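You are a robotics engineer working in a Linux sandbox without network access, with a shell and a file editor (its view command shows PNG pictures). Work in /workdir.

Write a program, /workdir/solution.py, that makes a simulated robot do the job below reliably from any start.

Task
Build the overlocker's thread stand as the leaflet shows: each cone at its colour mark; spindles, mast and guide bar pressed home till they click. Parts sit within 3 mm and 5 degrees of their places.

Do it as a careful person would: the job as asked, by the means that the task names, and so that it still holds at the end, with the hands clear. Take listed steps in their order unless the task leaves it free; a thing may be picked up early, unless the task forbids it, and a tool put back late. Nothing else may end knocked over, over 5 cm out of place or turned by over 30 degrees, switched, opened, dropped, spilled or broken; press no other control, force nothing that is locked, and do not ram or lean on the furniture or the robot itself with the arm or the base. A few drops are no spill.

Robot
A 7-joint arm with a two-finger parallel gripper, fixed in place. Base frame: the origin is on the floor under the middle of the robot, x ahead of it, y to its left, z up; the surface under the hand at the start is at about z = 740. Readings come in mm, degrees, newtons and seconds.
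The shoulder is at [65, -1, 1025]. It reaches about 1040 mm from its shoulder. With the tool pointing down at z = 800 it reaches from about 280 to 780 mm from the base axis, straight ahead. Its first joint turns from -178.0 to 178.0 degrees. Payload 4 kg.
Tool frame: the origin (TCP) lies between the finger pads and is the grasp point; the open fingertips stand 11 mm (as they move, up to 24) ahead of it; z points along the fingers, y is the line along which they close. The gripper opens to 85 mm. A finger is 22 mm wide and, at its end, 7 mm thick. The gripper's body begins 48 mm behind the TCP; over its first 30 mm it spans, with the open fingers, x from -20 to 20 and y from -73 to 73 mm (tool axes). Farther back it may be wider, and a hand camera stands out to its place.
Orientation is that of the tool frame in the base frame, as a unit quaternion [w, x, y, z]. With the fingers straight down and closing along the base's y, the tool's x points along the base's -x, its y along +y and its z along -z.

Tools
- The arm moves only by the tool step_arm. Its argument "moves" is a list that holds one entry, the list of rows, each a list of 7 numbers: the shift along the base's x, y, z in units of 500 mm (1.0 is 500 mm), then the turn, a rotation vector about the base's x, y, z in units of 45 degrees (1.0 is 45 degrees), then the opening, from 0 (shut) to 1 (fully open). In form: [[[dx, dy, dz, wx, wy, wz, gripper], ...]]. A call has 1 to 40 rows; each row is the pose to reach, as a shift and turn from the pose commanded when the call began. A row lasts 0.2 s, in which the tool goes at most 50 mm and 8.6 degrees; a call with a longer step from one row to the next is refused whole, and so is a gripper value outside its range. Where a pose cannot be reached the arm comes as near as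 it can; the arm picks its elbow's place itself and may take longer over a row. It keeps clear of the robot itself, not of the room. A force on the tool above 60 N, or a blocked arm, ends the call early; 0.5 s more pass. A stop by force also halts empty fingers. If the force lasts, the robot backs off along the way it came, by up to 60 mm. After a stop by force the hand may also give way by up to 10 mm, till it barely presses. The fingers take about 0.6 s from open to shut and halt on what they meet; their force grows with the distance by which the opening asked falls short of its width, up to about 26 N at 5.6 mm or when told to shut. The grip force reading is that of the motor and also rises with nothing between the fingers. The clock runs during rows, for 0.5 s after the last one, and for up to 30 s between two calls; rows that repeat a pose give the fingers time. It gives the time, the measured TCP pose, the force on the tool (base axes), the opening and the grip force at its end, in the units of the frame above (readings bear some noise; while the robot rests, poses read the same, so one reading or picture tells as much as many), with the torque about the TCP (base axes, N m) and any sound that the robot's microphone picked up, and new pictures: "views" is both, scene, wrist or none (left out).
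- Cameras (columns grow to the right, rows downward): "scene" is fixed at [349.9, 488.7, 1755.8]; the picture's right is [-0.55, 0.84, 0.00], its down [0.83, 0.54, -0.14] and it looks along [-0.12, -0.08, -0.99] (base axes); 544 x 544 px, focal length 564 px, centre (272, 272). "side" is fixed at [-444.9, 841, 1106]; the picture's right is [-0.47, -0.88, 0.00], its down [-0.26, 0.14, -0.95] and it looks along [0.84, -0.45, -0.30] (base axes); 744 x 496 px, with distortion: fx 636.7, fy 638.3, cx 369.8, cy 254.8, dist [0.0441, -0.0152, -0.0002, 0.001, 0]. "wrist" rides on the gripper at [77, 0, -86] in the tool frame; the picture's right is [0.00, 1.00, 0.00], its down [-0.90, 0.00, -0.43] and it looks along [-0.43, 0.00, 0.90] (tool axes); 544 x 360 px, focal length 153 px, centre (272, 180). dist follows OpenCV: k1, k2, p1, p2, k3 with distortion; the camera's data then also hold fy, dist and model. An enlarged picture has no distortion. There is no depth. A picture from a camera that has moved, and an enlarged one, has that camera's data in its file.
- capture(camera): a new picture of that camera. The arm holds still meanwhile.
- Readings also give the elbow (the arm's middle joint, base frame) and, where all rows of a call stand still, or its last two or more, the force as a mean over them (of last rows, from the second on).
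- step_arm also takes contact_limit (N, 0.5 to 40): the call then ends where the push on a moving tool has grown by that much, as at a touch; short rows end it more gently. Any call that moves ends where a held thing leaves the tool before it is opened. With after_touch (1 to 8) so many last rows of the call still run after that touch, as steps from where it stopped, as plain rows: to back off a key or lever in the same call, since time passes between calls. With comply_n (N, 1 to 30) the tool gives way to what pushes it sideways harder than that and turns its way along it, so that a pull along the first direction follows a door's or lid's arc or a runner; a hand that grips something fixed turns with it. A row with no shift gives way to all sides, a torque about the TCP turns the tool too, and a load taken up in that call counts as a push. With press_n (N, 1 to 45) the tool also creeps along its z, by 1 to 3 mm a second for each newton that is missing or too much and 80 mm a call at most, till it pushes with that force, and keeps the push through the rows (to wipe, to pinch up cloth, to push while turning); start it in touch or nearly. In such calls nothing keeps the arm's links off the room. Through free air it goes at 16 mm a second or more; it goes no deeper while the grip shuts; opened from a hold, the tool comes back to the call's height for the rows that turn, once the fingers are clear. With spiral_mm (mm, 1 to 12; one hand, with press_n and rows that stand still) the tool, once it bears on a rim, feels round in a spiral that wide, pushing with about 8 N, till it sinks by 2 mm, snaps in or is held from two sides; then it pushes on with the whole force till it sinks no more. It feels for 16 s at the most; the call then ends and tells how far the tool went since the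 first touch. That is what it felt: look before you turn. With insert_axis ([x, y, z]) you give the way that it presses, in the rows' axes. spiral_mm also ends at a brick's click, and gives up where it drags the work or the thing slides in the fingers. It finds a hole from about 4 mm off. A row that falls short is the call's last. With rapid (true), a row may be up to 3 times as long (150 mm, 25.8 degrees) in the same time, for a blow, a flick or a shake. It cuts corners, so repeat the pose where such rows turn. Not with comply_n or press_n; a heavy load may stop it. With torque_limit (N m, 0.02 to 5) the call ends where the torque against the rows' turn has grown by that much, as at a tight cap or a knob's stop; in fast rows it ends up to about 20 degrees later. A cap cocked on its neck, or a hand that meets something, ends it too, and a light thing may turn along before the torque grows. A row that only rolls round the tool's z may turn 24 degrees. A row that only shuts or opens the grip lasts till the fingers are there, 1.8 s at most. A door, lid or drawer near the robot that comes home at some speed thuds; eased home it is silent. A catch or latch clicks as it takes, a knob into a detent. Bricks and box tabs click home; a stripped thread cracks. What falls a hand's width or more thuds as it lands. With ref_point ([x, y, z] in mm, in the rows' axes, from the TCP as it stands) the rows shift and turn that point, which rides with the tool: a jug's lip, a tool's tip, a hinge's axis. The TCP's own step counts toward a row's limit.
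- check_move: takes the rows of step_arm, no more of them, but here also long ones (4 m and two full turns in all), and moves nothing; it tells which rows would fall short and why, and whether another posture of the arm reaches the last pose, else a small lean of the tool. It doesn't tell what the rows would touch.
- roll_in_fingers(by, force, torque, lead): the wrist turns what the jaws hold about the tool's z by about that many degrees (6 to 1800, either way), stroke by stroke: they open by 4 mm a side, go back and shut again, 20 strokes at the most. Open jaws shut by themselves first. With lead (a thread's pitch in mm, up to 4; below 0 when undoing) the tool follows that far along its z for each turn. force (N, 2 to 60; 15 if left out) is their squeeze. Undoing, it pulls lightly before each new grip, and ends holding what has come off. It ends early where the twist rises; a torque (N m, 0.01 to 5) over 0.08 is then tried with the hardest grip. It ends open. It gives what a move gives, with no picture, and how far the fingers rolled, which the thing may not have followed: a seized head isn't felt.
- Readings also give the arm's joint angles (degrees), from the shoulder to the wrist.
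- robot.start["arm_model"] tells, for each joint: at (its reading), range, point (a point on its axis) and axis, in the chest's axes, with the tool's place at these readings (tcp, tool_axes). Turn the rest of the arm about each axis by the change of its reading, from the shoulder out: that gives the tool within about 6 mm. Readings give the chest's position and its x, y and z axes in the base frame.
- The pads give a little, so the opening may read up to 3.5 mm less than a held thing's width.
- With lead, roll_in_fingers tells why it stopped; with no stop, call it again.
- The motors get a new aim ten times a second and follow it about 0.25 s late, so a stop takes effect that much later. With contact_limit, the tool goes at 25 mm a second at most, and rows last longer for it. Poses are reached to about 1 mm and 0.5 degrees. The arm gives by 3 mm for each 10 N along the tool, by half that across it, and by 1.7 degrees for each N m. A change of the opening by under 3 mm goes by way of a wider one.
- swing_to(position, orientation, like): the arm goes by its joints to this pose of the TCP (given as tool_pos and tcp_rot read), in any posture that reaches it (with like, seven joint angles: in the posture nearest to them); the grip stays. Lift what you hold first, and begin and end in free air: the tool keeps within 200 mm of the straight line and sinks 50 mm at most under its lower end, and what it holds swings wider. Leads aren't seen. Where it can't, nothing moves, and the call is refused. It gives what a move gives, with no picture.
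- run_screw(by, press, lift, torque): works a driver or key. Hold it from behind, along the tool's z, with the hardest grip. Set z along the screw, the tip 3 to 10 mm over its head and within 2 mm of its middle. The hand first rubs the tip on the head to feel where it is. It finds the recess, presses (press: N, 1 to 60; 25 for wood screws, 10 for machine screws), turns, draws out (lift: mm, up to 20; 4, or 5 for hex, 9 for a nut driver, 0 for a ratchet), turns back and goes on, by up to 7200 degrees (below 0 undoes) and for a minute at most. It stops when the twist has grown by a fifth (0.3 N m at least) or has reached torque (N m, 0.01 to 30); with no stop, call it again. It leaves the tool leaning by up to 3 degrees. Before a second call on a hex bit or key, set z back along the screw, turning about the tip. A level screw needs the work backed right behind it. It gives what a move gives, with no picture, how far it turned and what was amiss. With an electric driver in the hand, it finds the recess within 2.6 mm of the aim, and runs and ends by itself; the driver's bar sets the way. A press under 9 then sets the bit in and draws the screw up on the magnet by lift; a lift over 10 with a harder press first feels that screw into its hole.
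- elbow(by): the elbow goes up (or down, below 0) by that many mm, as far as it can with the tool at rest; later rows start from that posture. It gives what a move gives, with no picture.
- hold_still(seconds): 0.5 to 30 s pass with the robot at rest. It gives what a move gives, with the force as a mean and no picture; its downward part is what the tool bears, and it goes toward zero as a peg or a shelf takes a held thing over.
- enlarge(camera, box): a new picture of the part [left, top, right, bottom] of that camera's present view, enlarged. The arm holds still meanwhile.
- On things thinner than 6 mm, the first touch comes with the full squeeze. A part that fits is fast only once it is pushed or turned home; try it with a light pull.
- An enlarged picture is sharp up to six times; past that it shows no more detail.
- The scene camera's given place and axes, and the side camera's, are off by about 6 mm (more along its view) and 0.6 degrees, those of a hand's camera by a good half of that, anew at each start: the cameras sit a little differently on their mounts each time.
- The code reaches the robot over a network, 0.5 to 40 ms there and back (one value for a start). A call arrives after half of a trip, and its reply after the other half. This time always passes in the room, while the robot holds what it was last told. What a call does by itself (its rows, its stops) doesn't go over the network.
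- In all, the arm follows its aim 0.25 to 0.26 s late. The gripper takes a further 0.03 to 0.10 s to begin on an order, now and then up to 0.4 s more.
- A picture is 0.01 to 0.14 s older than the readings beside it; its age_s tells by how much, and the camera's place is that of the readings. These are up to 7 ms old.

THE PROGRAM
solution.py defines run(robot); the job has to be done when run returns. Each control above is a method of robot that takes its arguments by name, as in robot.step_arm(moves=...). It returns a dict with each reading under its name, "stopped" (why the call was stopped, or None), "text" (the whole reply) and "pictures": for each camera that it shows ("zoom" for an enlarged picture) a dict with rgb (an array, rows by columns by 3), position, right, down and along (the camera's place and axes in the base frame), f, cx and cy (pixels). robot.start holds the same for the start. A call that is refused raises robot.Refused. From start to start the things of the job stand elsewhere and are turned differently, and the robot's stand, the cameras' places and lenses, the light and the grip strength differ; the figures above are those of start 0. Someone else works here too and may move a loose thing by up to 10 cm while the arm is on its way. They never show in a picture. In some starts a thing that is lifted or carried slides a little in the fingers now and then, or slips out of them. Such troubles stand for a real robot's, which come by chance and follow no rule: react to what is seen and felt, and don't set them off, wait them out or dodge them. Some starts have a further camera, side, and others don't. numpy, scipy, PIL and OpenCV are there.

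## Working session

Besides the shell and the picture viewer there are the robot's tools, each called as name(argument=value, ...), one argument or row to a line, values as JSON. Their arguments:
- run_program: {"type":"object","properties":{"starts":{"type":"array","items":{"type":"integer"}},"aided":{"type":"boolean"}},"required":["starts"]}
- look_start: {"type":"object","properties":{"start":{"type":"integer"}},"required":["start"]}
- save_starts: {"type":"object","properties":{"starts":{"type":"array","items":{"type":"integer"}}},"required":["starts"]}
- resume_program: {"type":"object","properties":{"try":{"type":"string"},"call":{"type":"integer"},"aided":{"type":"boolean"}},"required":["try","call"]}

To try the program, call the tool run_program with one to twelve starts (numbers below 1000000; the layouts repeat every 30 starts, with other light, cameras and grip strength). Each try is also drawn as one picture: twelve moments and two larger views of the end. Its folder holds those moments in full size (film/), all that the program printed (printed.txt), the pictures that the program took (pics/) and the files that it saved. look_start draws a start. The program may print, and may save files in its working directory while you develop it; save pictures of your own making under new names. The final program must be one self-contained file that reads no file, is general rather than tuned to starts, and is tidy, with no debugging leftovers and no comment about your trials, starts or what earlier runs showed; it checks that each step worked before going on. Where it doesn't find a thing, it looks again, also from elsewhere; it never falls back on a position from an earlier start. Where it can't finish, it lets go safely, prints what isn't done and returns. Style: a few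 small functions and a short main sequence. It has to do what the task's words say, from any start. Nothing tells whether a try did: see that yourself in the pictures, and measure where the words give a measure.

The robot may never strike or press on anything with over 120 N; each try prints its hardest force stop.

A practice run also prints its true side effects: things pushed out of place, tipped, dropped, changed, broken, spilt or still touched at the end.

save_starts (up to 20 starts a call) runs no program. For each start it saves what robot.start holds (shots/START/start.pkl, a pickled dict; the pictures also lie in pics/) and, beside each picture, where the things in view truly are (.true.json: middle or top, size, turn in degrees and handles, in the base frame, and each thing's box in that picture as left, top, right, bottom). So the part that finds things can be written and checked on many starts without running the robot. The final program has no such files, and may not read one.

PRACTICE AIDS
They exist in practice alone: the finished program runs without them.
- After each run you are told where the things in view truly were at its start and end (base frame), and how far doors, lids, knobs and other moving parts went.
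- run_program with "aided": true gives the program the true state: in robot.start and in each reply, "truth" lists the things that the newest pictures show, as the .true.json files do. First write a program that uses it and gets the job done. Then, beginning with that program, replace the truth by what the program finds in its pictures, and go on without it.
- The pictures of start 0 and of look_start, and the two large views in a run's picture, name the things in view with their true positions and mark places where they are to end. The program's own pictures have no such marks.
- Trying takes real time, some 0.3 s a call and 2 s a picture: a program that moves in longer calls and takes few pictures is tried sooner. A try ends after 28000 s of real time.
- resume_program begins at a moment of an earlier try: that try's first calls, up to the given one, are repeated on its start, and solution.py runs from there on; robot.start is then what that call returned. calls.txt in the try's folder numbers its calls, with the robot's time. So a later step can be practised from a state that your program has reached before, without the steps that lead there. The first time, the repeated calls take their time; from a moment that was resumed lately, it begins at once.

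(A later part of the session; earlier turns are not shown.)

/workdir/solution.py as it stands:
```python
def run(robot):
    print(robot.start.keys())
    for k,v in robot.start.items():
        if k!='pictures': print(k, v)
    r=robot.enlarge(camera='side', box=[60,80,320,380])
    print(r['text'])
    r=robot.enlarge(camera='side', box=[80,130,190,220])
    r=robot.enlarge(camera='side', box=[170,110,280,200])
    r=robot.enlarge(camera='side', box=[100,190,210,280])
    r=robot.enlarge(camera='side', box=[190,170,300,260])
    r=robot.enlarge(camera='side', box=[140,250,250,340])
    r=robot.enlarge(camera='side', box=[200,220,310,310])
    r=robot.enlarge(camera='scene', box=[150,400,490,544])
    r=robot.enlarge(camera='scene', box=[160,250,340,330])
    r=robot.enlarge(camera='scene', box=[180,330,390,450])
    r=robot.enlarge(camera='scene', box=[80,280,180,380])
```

View /workdir/pics/scenes0.png

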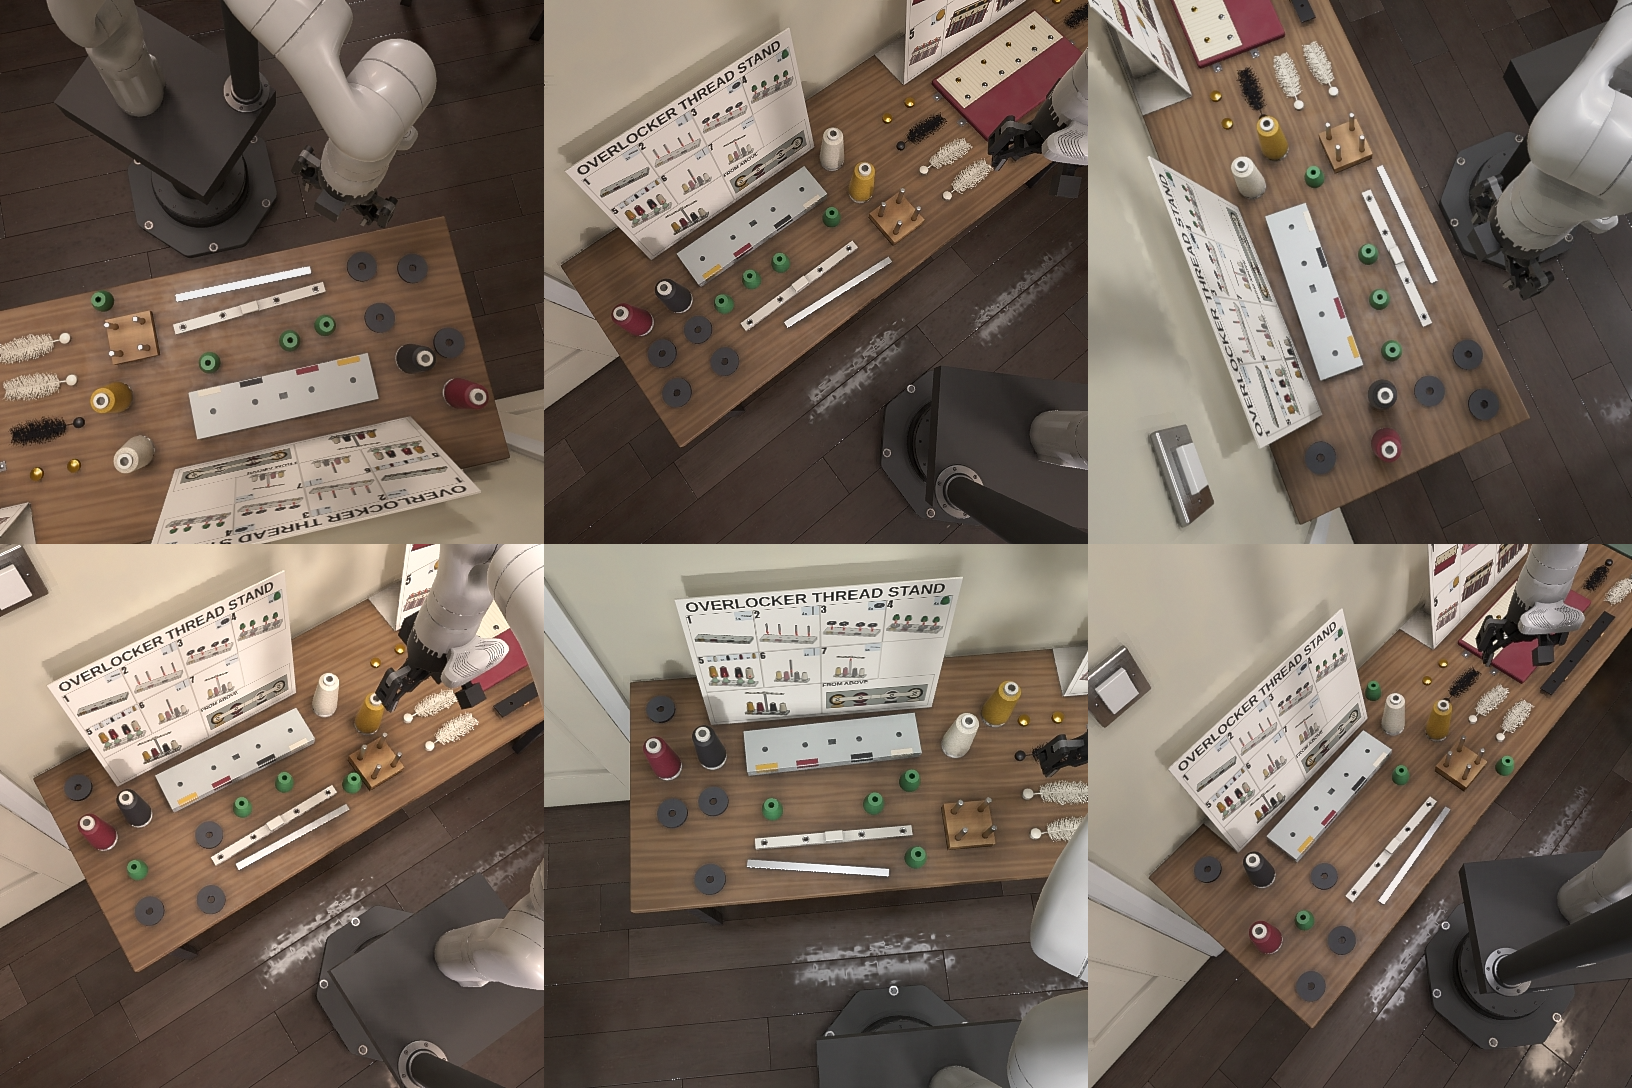

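View /workdir/pics/scenes6.png

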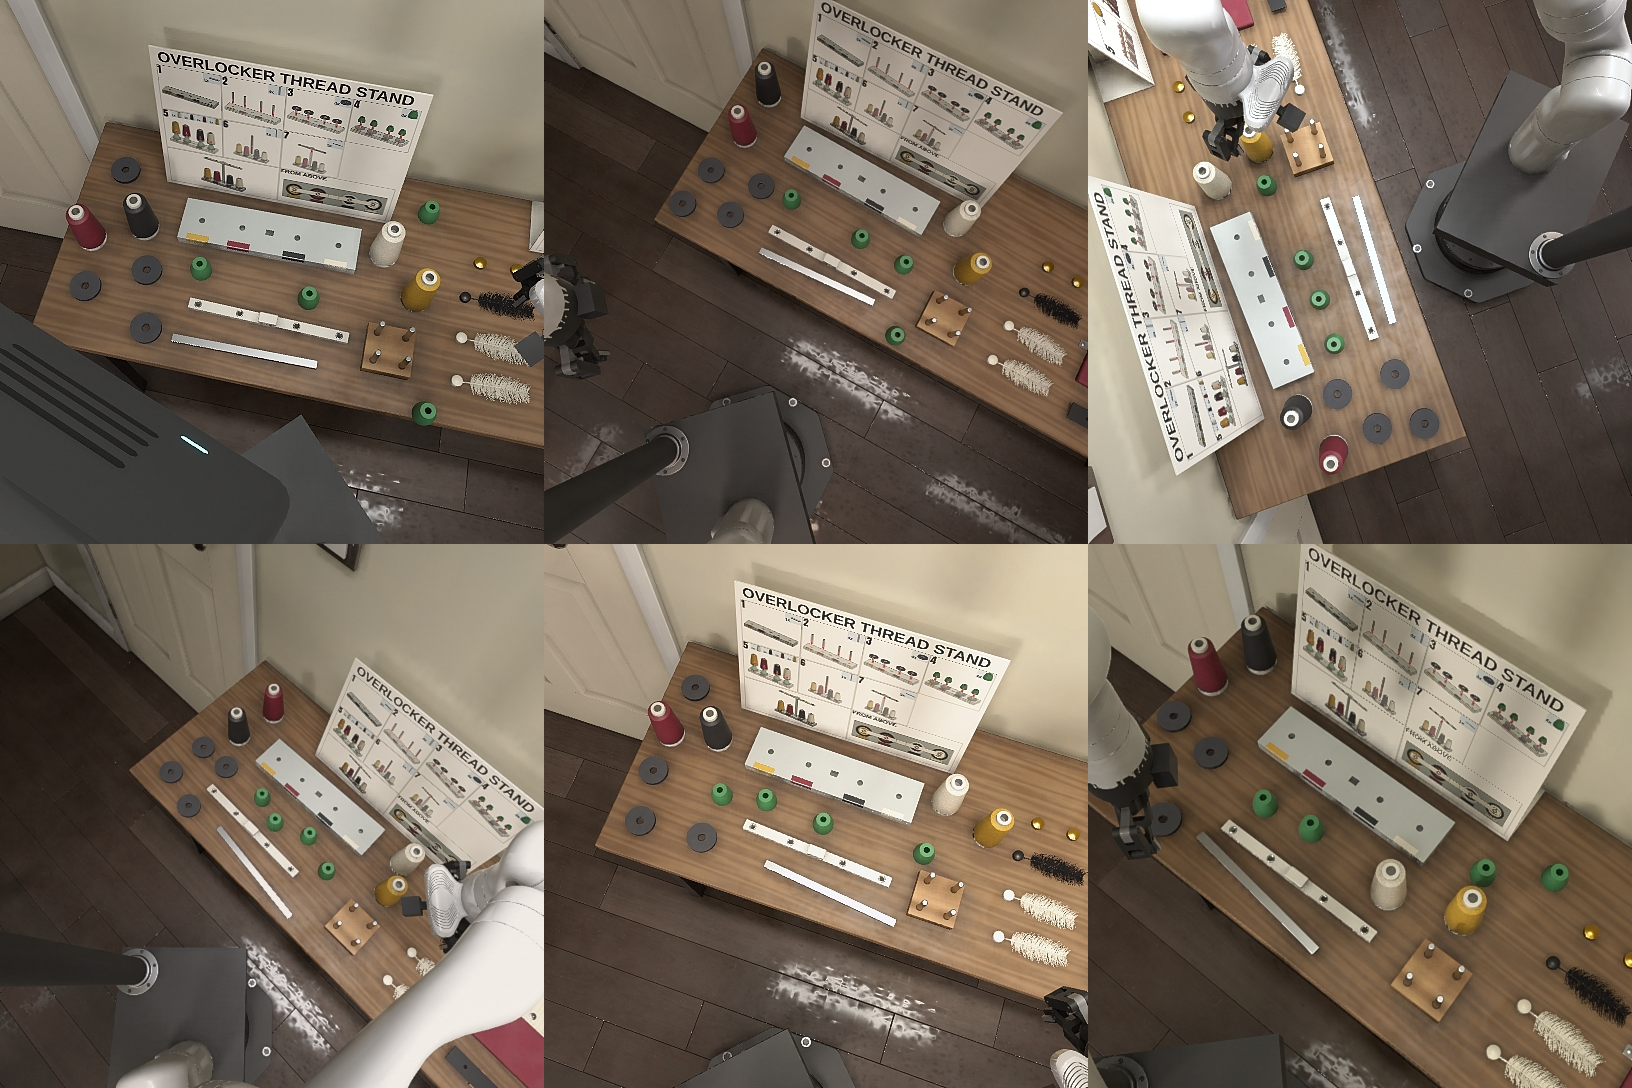

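View /workdir/pics/scenes12.png

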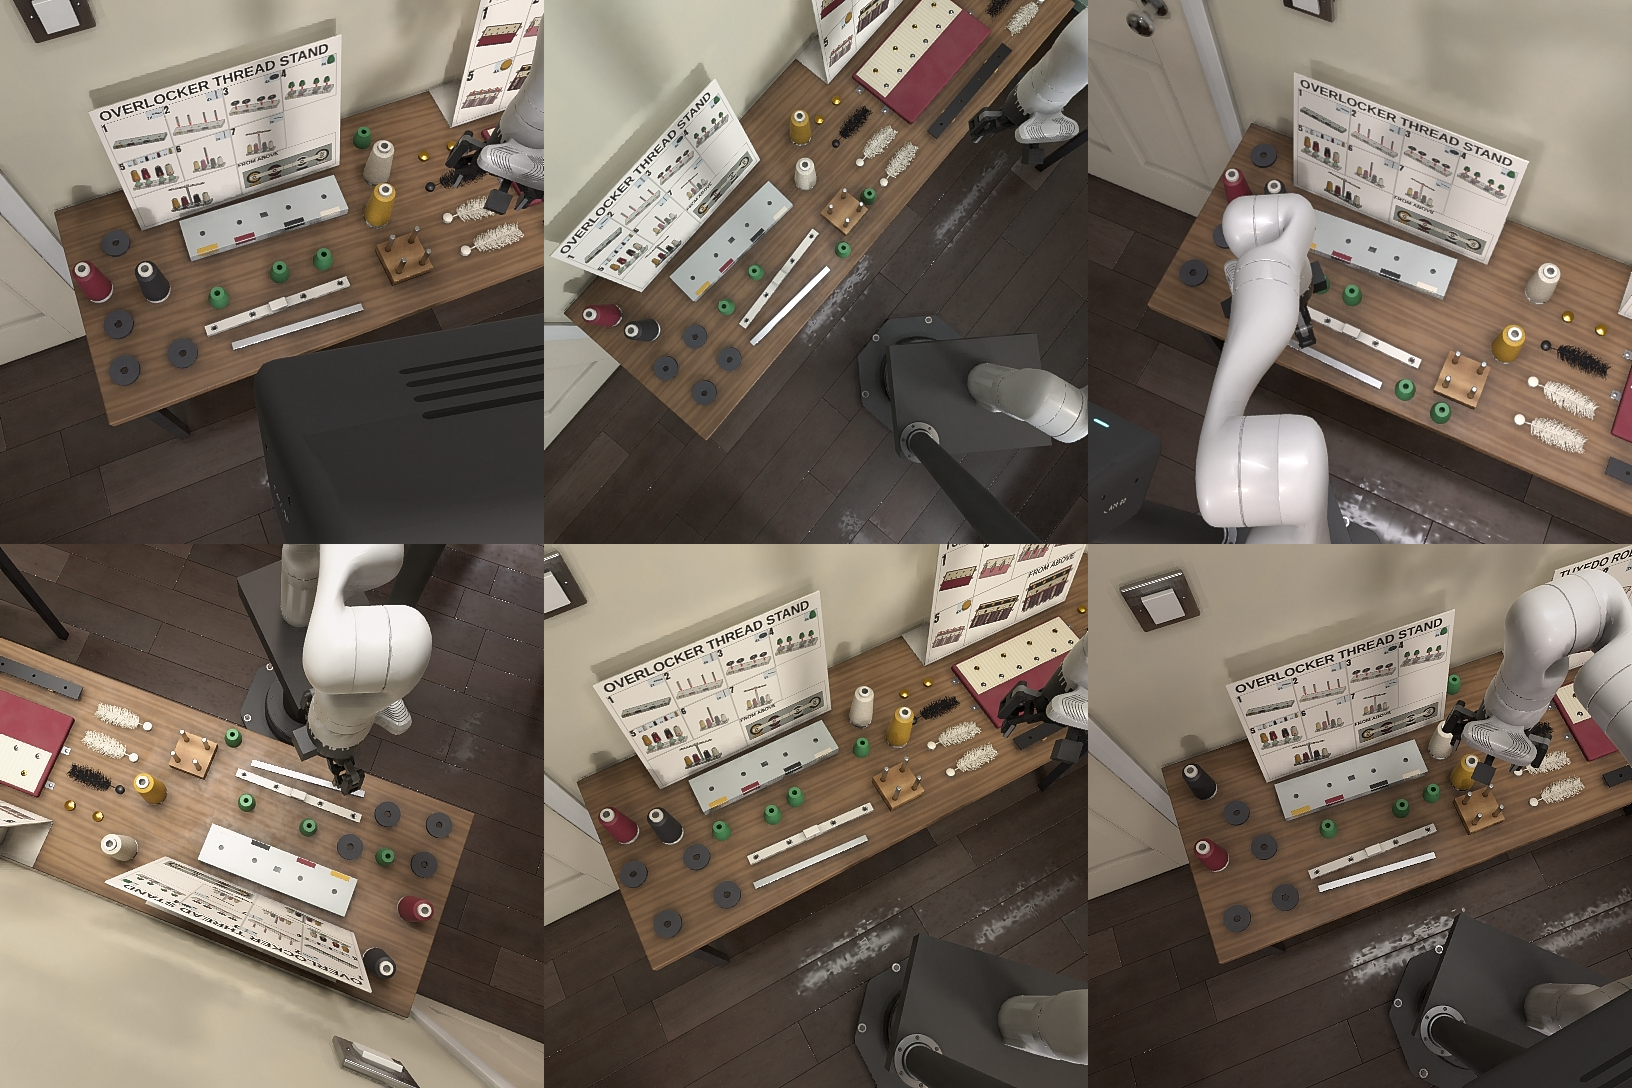

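```bash
cd /workdir; cat > lay.py <<'E'
import pickle,json,numpy as np
from PIL import Image
for i in range(20):
    t={}
    for c in ['scene','wrist','side']:
        for x in json.load(open(f'shots/{i}/pics/000_{c}.true.json'))['things']:
            t[(x['name'],tuple(x['centre']))]=x
    t=list(t.values())
    b=[x for x in t if 'base' in x['name']][0]
    a=np.radians(b['yaw']);R=np.array([[np.cos(a),np.sin(a)],[-np.sin(a),np.cos(a)]]);c=np.array(b['centre'][:2])
    print(i,'robot',np.round(R@-c),'dist',round(np.hypot(*c)),'maxr',max(round(np.hypot(*x['centre'][:2])) for x in t),'minr',min(round(np.hypot(*x['centre'][:2])) for x in t))
    print('   ',' '.join(f"{x['name'][:6]}{tuple(int(v) for v in np.round(R@(np.array(x['centre'][:2])-c)))}".replace(' ','') for x in sorted(t,key=lambda x:x['name']) if x is not b))
m=Image.new('RGB',(2*744,3*496))
for k,i in enumerate([2,3,8,12,13,18]):
    s=pickle.load(open(f'shots/{i}/start.pkl','rb'))
    m.paste(Image.fromarray(s['pictures']['side']['rgb']),((k%2)*744,(k//2)*496))
m.save('pics/sides.png')
E
python3 lay.py
```

```text
0 robot [ 105. -655.] dist 663 maxr 825 minr 459
    black(-235,-14) conea(-100,-103) conea(115,-83) conea(-32,-90) conea(282,-231) feltp(-280,-171) feltp(-191,-194) feltp(-310,-26) feltp(-199,-96) redth(-302,63) spindl(216,-179) spindl(216,-131) spindl(264,-179) white(264,40) yellow(285,-59)
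1 robot [ 156. -718.] dist 735 maxr 827 minr 530
    black(-209,-35) conea(-143,-96) conea(-71,-89) conea(-4,-97) conea(138,-83) feltp(-312,-182) feltp(-206,-190) feltp(-293,-103) feltp(-213,-107) redth(-296,-25) spindl(217,-192) spindl(217,-144) spindl(265,-192) white(223,24) yellow(225,-72)
2 robot [ 203. -704.] dist 732 maxr 926 minr 530
    black(-220,-55) conea(-153,-98) conea(-57,-109) conea(210,-72) conea(31,-118) feltp(-296,-220) feltp(-286,83) feltp(-242,-137) feltp(-205,-226) redth(-300,-33) spindl(227,-175) spindl(223,-127) spindl(275,-171) white(234,47) yellow(293,-19)
3 robot [ 191. -595.] dist 625 maxr 853 minr 430
    black(-223,-13) conea(-270,-113) conea(-36,-96) conea(182,-154) conea(62,-88) feltp(-282,-195) feltp(-170,-229) feltp(-119,-115) feltp(-308,97) redth(-302,-23) spindl(222,-166) spindl(219,-118) spindl(270,-163) white(221,26) yellow(278,-53)
4 robot [ 118. -681.] dist 691 maxr 904 minr 451
    black(-223,7) conea(-123,-111) conea(61,-122) conea(119,-229) conea(133,-88) feltp(-244,-224) feltp(-313,114) feltp(-304,-95) feltp(-228,-82) redth(-306,-3) spindl(196,-207) spindl(198,-159) spindl(244,-209) white(229,-26) yellow(315,26)
5 robot [  84. -576.] dist 583 maxr 762 minr 381
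    black(-224,-4) conea(-240,-130) conea(128,-89) conea(263,92) conea(288,-255) feltp(-148,-103) feltp(-224,-211) feltp(-326,-220) feltp(-284,91) redth(-312,-101) spindl(202,-203) spindl(202,-155) spindl(250,-204) white(222,3) yellow(271,-85)
6 robot [ 144. -569.] dist 587 maxr 785 minr 348
    black(-227,-23) conea(-107,-85) conea(89,-103) conea(278,102) conea(307,-261) feltp(-299,-154) feltp(-175,-207) feltp(-293,84) feltp(-201,-104) redth(-314,-62) spindl(211,-194) spindl(212,-146) spindl(259,-195) white(207,7) yellow(272,-66)
7 robot [ 111. -718.] dist 726 maxr 872 minr 491
    black(-265,69) conea(-102,-105) conea(60,-105) conea(214,-238) conea(161,-106) feltp(-289,-225) feltp(-193,-196) feltp(-278,-136) feltp(-172,-112) redth(-260,-35) spindl(254,-186) spindl(252,-138) spindl(302,-185) white(211,22) yellow(274,-56)
8 robot [  24. -623.] dist 623 maxr 688 minr 455
    black(-212,15) conea(-127,-92) conea(-41,-98) conea(39,-98) conea(199,-86) feltp(-325,-189) feltp(-222,-174) feltp(-300,-106) feltp(-214,-62) redth(-304,-18) spindl(207,-206) spindl(210,-158) spindl(255,-209) white(234,0) yellow(270,-100)
9 robot [ 151. -614.] dist 633 maxr 796 minr 430
    black(-241,-14) conea(-88,-90) conea(-26,-113) conea(49,-84) conea(129,-113) feltp(-285,-192) feltp(-194,-219) feltp(-279,-96) feltp(-204,-93) redth(-226,87) spindl(219,-190) spindl(220,-142) spindl(268,-191) white(236,14) yellow(252,-62)
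10 robot [ 127. -707.] dist 718 maxr 901 minr 537
    black(-231,-4) conea(-180,-106) conea(13,-92) conea(200,-80) conea(-99,-87) feltp(-299,-203) feltp(-182,-192) feltp(-318,-107) feltp(-315,78) redth(-319,-27) spindl(220,-178) spindl(218,-130) spindl(267,-175) white(208,28) yellow(295,-5)
11 robot [ 192. -615.] dist 645 maxr 835 minr 430
    black(-265,83) conea(-85,-108) conea(-5,-96) conea(236,8) conea(322,69) feltp(-294,-214) feltp(-190,-223) feltp(-303,-84) feltp(-212,-96) redth(-300,2) spindl(246,-189) spindl(245,-141) spindl(294,-188) white(145,-100) yellow(251,-64)
12 robot [ 104. -623.] dist 632 maxr 774 minr 441
    black(-238,-75) conea(-132,-130) conea(79,-120) conea(-8,-118) conea(250,109) feltp(-330,-207) feltp(-223,-209) feltp(-321,-119) feltp(-289,43) redth(-341,-40) spindl(200,-193) spindl(198,-145) spindl(248,-192) white(247,21) yellow(212,-65)
13 robot [ 137. -698.] dist 711 maxr 900 minr 499
    black(-281,-9) conea(-118,-100) conea(-14,-91) conea(302,-154) conea(167,-200) feltp(-290,-202) feltp(-197,-190) feltp(-313,-101) feltp(-217,-97) redth(-319,78) spindl(211,-166) spindl(207,-118) spindl(258,-162) white(227,-17) yellow(299,69)
14 robot [  91. -670.] dist 676 maxr 880 minr 446
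    black(-207,21) conea(-71,-96) conea(153,-229) conea(-3,-96) conea(227,-245) feltp(-308,-164) feltp(-185,-161) feltp(-290,123) feltp(-283,-69) redth(-291,14) spindl(218,-199) spindl(220,-151) spindl(266,-200) white(323,44) yellow(299,-90)
15 robot [ 120. -613.] dist 625 maxr 803 minr 389
    black(-251,100) conea(-200,-105) conea(-29,-107) conea(110,-109) conea(190,-231) feltp(-285,-210) feltp(-175,-194) feltp(-125,-100) feltp(-281,-120) redth(-283,-24) spindl(231,-187) spindl(231,-139) spindl(279,-187) white(312,73) yellow(302,-59)
16 robot [ 156. -724.] dist 740 maxr 866 minr 530
    black(-238,-44) conea(-144,-90) conea(-34,-107) conea(209,-56) conea(26,-93) feltp(-313,-216) feltp(-187,-217) feltp(-338,-92) feltp(-211,-118) redth(-320,0) spindl(208,-197) spindl(207,-148) spindl(256,-196) white(246,16) yellow(295,-66)
17 robot [ 163. -607.] dist 628 maxr 837 minr 430
    black(-304,88) conea(-81,-87) conea(79,-96) conea(296,145) conea(153,-85) feltp(-311,-203) feltp(-208,-194) feltp(-254,12) feltp(-219,-78) redth(-319,-71) spindl(209,-180) spindl(207,-131) spindl(257,-178) white(212,9) yellow(228,-76)
18 robot [ 181. -718.] dist 741 maxr 929 minr 530
    black(-213,-88) conea(-135,-95) conea(10,-99) conea(171,-88) conea(338,101) feltp(-206,-229) feltp(-276,90) feltp(-338,-227) feltp(-287,-135) redth(-310,-66) spindl(224,-190) spindl(222,-142) spindl(272,-189) white(220,-13) yellow(300,-81)
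19 robot [ 103. -629.] dist 638 maxr 844 minr 392
    black(-221,-9) conea(-298,114) conea(200,-83) conea(219,-255) conea(17,-126) feltp(-309,-193) feltp(-180,-205) feltp(-291,-95) feltp(-192,-123) redth(-316,-8) spindl(214,-203) spindl(214,-155) spindl(262,-203) white(270,103) yellow(284,-81)
```

View /workdir/pics/sides.png

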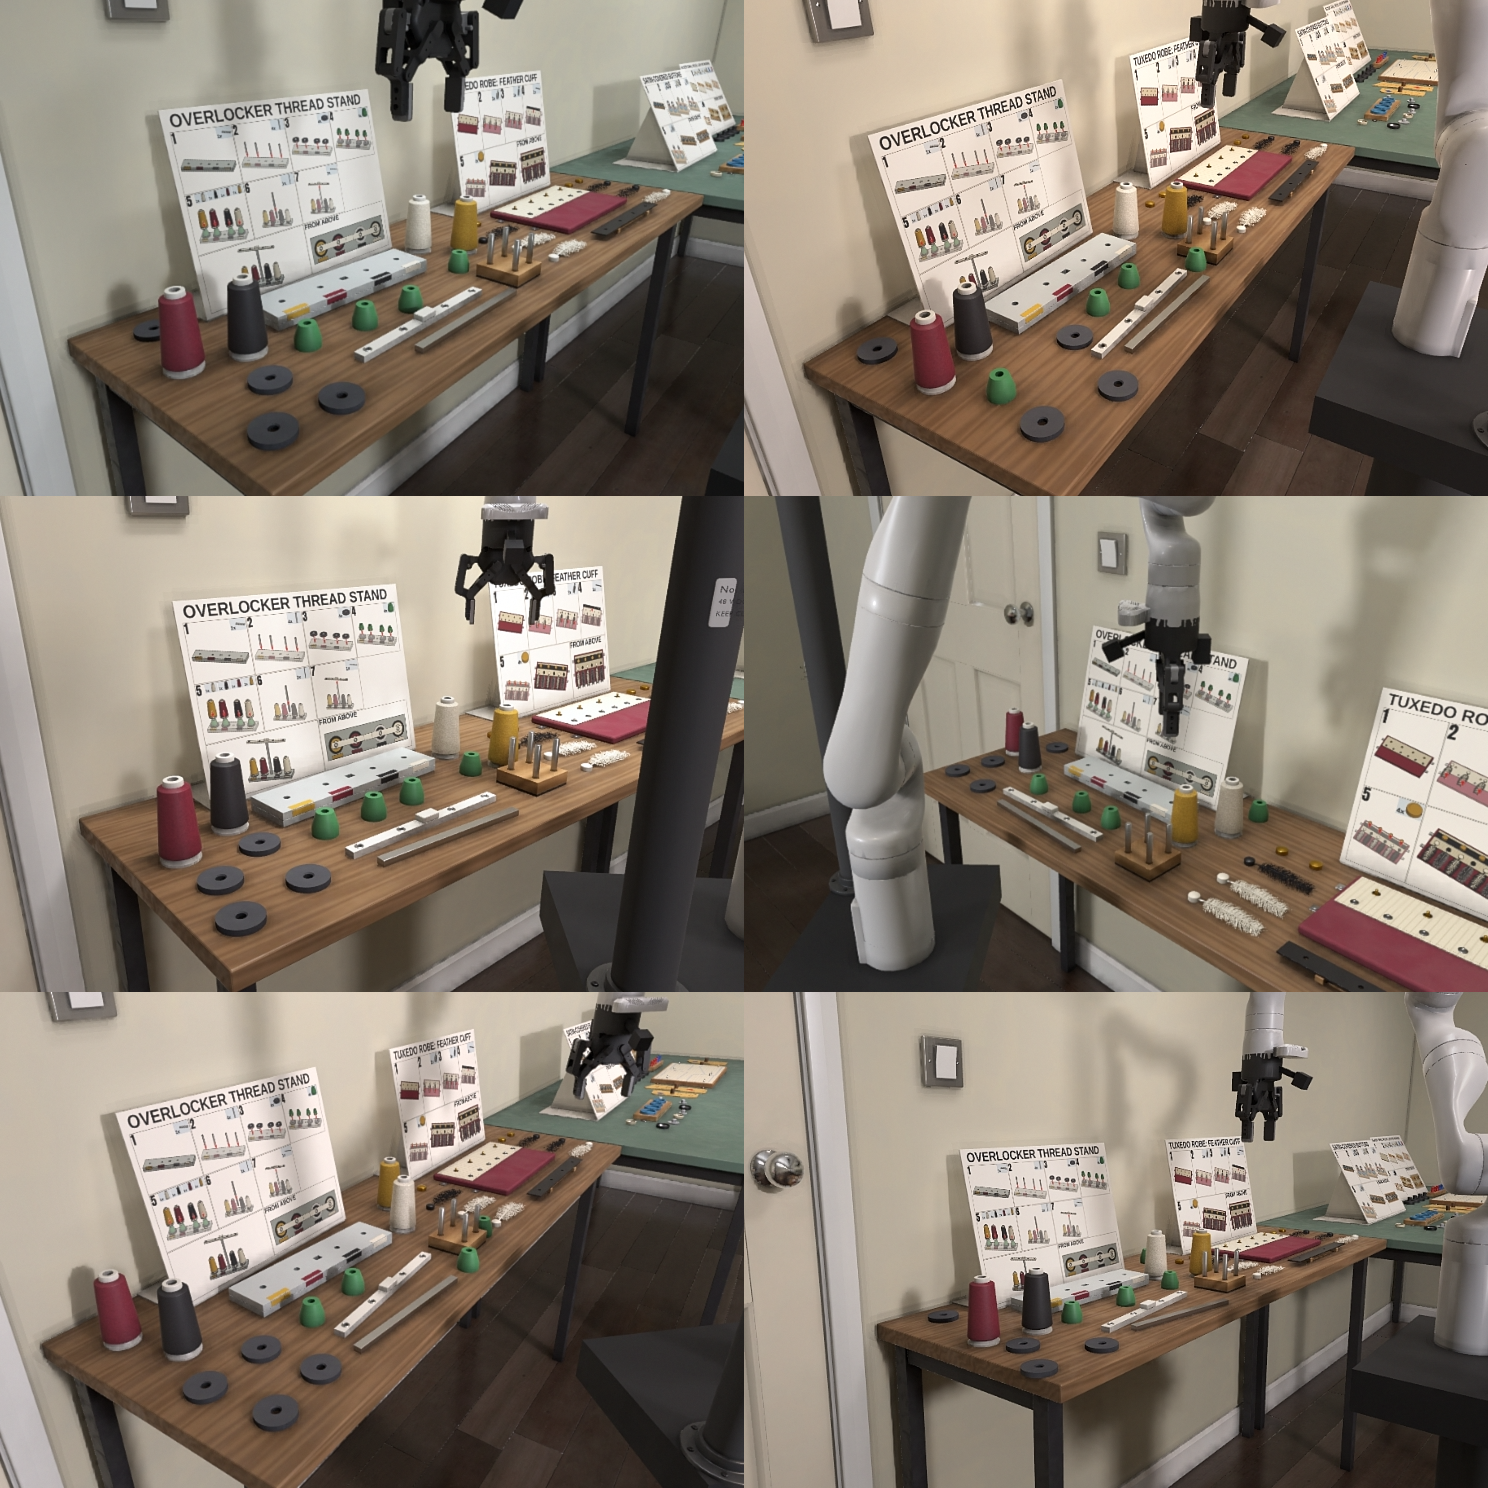

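```bash
mkdir -p /workdir/dev; cd /workdir; cat > dev/lib0.py <<'E'
import numpy as np, cv2, pickle
from scipy.spatial.transform import Rotation as Rot
class Arm:
    def __init__(s, robot):
        s.r=robot; s.take(robot.start); s.grip=1.0; s.log=[]
    def take(s,r):
        s.last=r; s.p=np.array(r['tool_pos']); q=r['tcp_rot']; s.R=Rot.from_quat([q[1],q[2],q[3],q[0]]).as_matrix(); return r
    def go(s,p=None,R=None,grip=None,step=40,turn=8,hold=1,**kw):
        p=s.p if p is None else np.array(p,float); R=s.R if R is None else R
        if grip is not None: s.grip=grip/85
        d=p-s.p; w=Rot.from_matrix(R@s.R.T).as_rotvec(degrees=True)
        n=int(max(1,np.ceil(np.linalg.norm(d)/step),np.ceil(np.linalg.norm(w)/turn)))
        rows=[[*(d*k/n/500),*(w*k/n/45),s.grip] for k in list(range(1,n+1))+[n]*hold]
        rows=[[float(v) for v in r] for r in rows]
        return s.take(s.r.step_arm(moves=[rows],views=kw.pop('views','none'),**kw))
    def zoom(s,cam,P,half,tag=''):
        c=s.r.capture(camera=cam)['pictures'][cam]
        d=np.array(P)-c['position']; u=c['cx']+c['f']*d@c['right']/(d@c['along']); v=c['cy']+c['f']*d@c['down']/(d@c['along'])
        H,W=c['rgb'].shape[:2]
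        r=s.r.enlarge(camera=cam,box=[int(max(0,u-half)),int(max(0,v-half*H/W)),int(min(W,u+half)),int(min(H,v+half*H/W))])
        s.log.append(dict(tag=tag,pic=r['pictures']['zoom'],p=s.p,R=s.R,truth=r.get('truth')))
        return r
    def save(s): pickle.dump(s.log,open('log.pkl','wb'))
def down(yaw,tilt=0):
    # camera side (tool x) points to heading yaw
    return Rot.from_euler('z',yaw,degrees=True).as_matrix()@np.diag([1.,-1,-1])@Rot.from_euler('y',tilt,degrees=True).as_matrix()
E
cat > dev/t1.py <<'E'
def run(robot):
    a=Arm(robot)
    B=np.array([389,537,764.]); ex=np.array([.7071,-.7071,0]); ey=np.array([.7071,.7071,0]); ez=np.array([0,0,1.])
    S=lambda x,y,z: B+x*ex+y*ey+z*ez
    R=down(225)
    r=a.go(S(0,-150,200),R,views='both'); print(r['text'])
    for g in [85,60,40,20,0]:
        r=a.go(grip=g,hold=3); print(g,r['grip_width'],r['grasp_force'])
        a.zoom('side',a.p+[0,0,60],100,f'grip{g}')
        a.zoom('wrist',a.p,90,f'wgrip{g}')
    r=a.go(S(0,0,120),R,grip=85); print(r['text'])
    a.zoom('wrist',S(0,0,0),140,'base')
    a.zoom('wrist',S(0,0,0),45,'socket')
    for yaw in [135,315]:
        r=a.go(S(0,-20,120),down(yaw)); print(r['text'])
        a.zoom('wrist',S(0,0,0),140,'base')
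        a.zoom('side',a.p+[0,0,90],120,f'hand')
    r=a.go(S(0,-130,120),R)
    a.zoom('wrist',S(0,-190,-24),140,'bars')
    a.zoom('wrist',S(0,-170,-24),45,'boss')
    a.zoom('side',S(0,-170,-24),62,'boss')
    a.zoom('side',S(-110,-170,-24),62,'ends')
    r=a.go(S(240,-130,150),R)
    a.zoom('wrist',S(240,-155,20),45,'block')
    a.zoom('side',S(240,-155,20),62,'block')
    a.zoom('side',[220,795,794],100,'cone')
    a.zoom('side',[245,535,757],62,'adapter')
    a.zoom('side',[117,535,744],62,'pad')
    a.save()
E
cat dev/lib0.py dev/t1.py > solution.py
```

```text
(no output)
```

run_program(
  starts=[0],
  aided=true,
)

```text
start 0: the program ran to its end; ended at 26 s after 61 calls; force stops 0; side effects: none; picture: runs/003_start0/film.png
truly, at the start (base frame, mm): thread stand base middle [389.0, 537.0, 752.0], turned -45.0 degrees; felt pad middle [70.0, 614.0, 744.0], turned -149.0 degrees; cone adapter middle [245.0, 535.0, 757.0], turned 80.0 degrees; yellow thread cone middle [549.0, 294.0, 794.0], turned 109.0 degrees; felt pad middle [117.0, 535.0, 744.0], turned -119.0 degrees; cone adapter middle [412.0, 397.0, 757.0], turned 10.0 degrees; red thread cone middle [220.0, 795.0, 794.0], turned 41.0 degrees; felt pad middle [151.0, 738.0, 744.0], turned 45.0 degrees; cone adapter middle [303.0, 496.0, 757.0], turned -127.0 degrees; black thread cone middle [213.0, 693.0, 794.0], turned -118.0 degrees; felt pad middle [180.0, 610.0, 744.0], turned 147.0 degrees; cone adapter middle [425.0, 174.0, 757.0], turned -129.0 degrees; white thread cone middle [604.0, 379.0, 794.0], turned -144.0 degrees; spindle middle [415.0, 258.0, 781.0], turned 135.0 degrees; spindle middle [449.0, 292.0, 781.0], turned 135.0 degrees; spindle middle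 [449.0, 224.0, 781.0], turned 135.0 degrees
truly, at the end (base frame, mm): thread stand base middle [389.0, 537.0, 752.0], turned -45.0 degrees; felt pad middle [70.0, 614.0, 744.0], turned -149.0 degrees; cone adapter middle [245.0, 535.0, 757.0], turned 80.0 degrees; yellow thread cone middle [549.0, 294.0, 794.0], turned 109.0 degrees; felt pad middle [117.0, 535.0, 744.0], turned -119.0 degrees; cone adapter middle [412.0, 397.0, 757.0], turned 10.0 degrees; red thread cone middle [220.0, 795.0, 794.0], turned 41.0 degrees; felt pad middle [151.0, 738.0, 744.0], turned 45.0 degrees; cone adapter middle [303.0, 496.0, 757.0], turned -127.0 degrees; black thread cone middle [213.0, 693.0, 794.0], turned -118.0 degrees; felt pad middle [180.0, 610.0, 744.0], turned 147.0 degrees; cone adapter middle [425.0, 174.0, 757.0], turned -129.0 degrees; white thread cone middle [604.0, 379.0, 794.0], turned -144.0 degrees; spindle middle [415.0, 258.0, 781.0], turned 135.0 degrees; spindle middle [449.0, 292.0, 781.0], turned 135.0 degrees; spindle middle [449.0, 224.0, 781.0], turned 135.0 degrees
clock: 2.0
tool_pos: [282.4, 430.9, 963.8]
tcp_rot: [-0.002, -0.382, 0.924, 0.0]
wrist_force: [-0.5, -0.1, 0.0]
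moment: [0.02, 0.0, 0.04]
grip_width: 85.2
grasp_force: 0.1
joint angles: [55.3, 28.5, -11.2, 84.9, 5.6, 67.3, 157.6]
elbow: [179.5, 165.0, 1396.4]
joints allow a turn about the tool's z of: [360.0, -60.0]
chest position: [-0.1, 0.0, 1024.7]
chest axes: [[1.0, -0.0001, 0.0], [0.0001, 1.0, 0.0], [0.0, 0.0, 1.0]]
85 85.2 0.1
60 59.9 0.2
40 39.9 0.0
20 20.1 0.0
0 0.0 19.7
clock: 12.3
tool_pos: [391.1, 537.0, 883.3]
tcp_rot: [0.0, -0.384, 0.923, -0.001]
wrist_force: [0.7, 0.6, -0.2]
moment: [0.05, -0.02, -0.02]
grip_width: 84.6
grasp_force: 0.0
joint angles: [54.8, 52.2, -8.6, 55.2, 7.3, 73.1, 163.0]
elbow: [255.8, 269.6, 1283.5]
joints allow a turn about the tool's z of: [360.0, -20.0]
chest position: [-0.1, 0.0, 1024.7]
chest axes: [[1.0, 0.0, 0.0], [0.0, 1.0, 0.0], [0.0, 0.0, 1.0]]
clock: 15.6
tool_pos: [374.3, 523.5, 884.4]
tcp_rot: [0.003, 0.381, 0.925, 0.0]
wrist_force: [-0.2, 0.3, -0.4]
moment: [-0.03, -0.04, 0.0]
grip_width: 84.6
grasp_force: 0.1
joint angles: [64.0, 48.6, 10.8, 62.0, -8.3, 70.0, 81.3]
elbow: [207.2, 282.4, 1300.5]
joints allow a turn about the tool's z of: [280.0, -120.0]
chest position: [-0.1, 0.0, 1024.7]
chest axes: [[1.0, 0.0, 0.0], [0.0, 1.0, 0.0], [0.0, 0.0, 1.0]]
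clock: 20.9
tool_pos: [374.8, 521.7, 883.8]
tcp_rot: [-0.002, 0.719, -0.695, 0.001]
wrist_force: [-0.2, 0.1, -0.9]
moment: [-0.01, -0.01, -0.01]
grip_width: 84.6
grasp_force: 0.1
joint angles: [35.6, 83.9, -110.6, 61.0, 95.0, 110.8, 175.3]
elbow: [408.1, 230.8, 1075.4]
out of reach, approached as far as the arm can: row 18 (row 18: joint 7 at its end (1 is at the shoulder); short by 1.0 mm and 4.0 degrees)
joints allow a turn about the tool's z of: [350.0, 0.0]
chest position: [-0.1, 0.0, 1024.7]
chest axes: [[1.0, 0.0, 0.0], [0.0, 1.0, 0.0], [0.0, 0.0, 1.0]]
```

```bash
cd /workdir; cat > dev/mont.py <<'E'
import sys,pickle,numpy as np,cv2
def mont(ims,cols,path,scale=1,labels=None):
    H=max(i.shape[0] for i in ims);W=max(i.shape[1] for i in ims)
    rows=-(-len(ims)//cols)
    m=np.zeros((rows*H,cols*W,3),np.uint8)
    for k,i in enumerate(ims):
        i=np.ascontiguousarray(i).copy()
        if labels: cv2.putText(i,str(labels[k]),(4,18),0,.6,(255,255,0),2)
        m[k//cols*H:k//cols*H+i.shape[0],k%cols*W:k%cols*W+i.shape[1]]=i
    if scale!=1: m=cv2.resize(m,None,fx=scale,fy=scale,interpolation=cv2.INTER_AREA)
    cv2.imwrite(path,m[...,::-1])
E
python3 -c "
import sys;sys.path.insert(0,'dev')
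from mont import *
L=pickle.load(open('runs/003_start0/log.pkl','rb'))
print([(i,l['tag'],l['pic']['rgb'].shape,l['pic']['f']) for i,l in enumerate(L)])
mont([L[i]['pic']['rgb'] for i in [0,2,4,8,13,15]],2,'pics/a.png')
mont([L[i]['pic']['rgb'] for i in [1,5,9,10,11,12,16,17,20]],3,'pics/b.png')
mont([L[i]['pic']['rgb'] for i in [18,19,21,22,23,24]],2,'pics/c.png')
"; cat runs/003_start0/calls.txt | head -20
```

```text
[(0, 'grip85', (500, 744, 3), 2372.5), (1, 'wgrip85', (360, 544, 3), 463.7), (2, 'grip60', (500, 744, 3), 2372.5), (3, 'wgrip60', (360, 544, 3), 463.7), (4, 'grip40', (500, 744, 3), 2372.5), (5, 'wgrip40', (360, 544, 3), 463.7), (6, 'grip20', (500, 744, 3), 2372.5), (7, 'wgrip20', (360, 544, 3), 463.7), (8, 'grip0', (500, 744, 3), 2372.5), (9, 'wgrip0', (360, 544, 3), 463.7), (10, 'base', (360, 544, 3), 298.1), (11, 'socket', (360, 544, 3), 920.6), (12, 'base', (360, 544, 3), 297.0), (13, 'hand', (500, 744, 3), 1979.4), (14, 'base', (360, 544, 3), 298.1), (15, 'hand', (500, 744, 3), 1979.4), (16, 'bars', (360, 544, 3), 298.1), (17, 'boss', (360, 544, 3), 920.6), (18, 'boss', (500, 744, 3), 3825.3), (19, 'ends', (500, 744, 3), 3825.3), (20, 'block', (360, 544, 3), 920.6), (21, 'block', (500, 744, 3), 3825.3), (22, 'cone', (500, 744, 3), 2405.7), (23, 'adapter', (500, 744, 3), 3822.8), (24, 'pad', (500, 744, 3), 3825.3)]
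1 2.0 s step_arm
2 3.4 s step_arm
3 3.4 s capture
4 3.5 s enlarge
5 3.5 s capture
6 3.6 s enlarge
7 5.1 s step_arm
8 5.2 s capture
9 5.2 s enlarge
10 5.3 s capture
11 5.3 s enlarge
12 6.9 s step_arm
13 6.9 s capture
14 7.0 s enlarge
15 7.0 s capture
16 7.1 s enlarge
17 8.6 s step_arm
18 8.7 s capture
19 8.7 s enlarge
20 8.8 s capture
```

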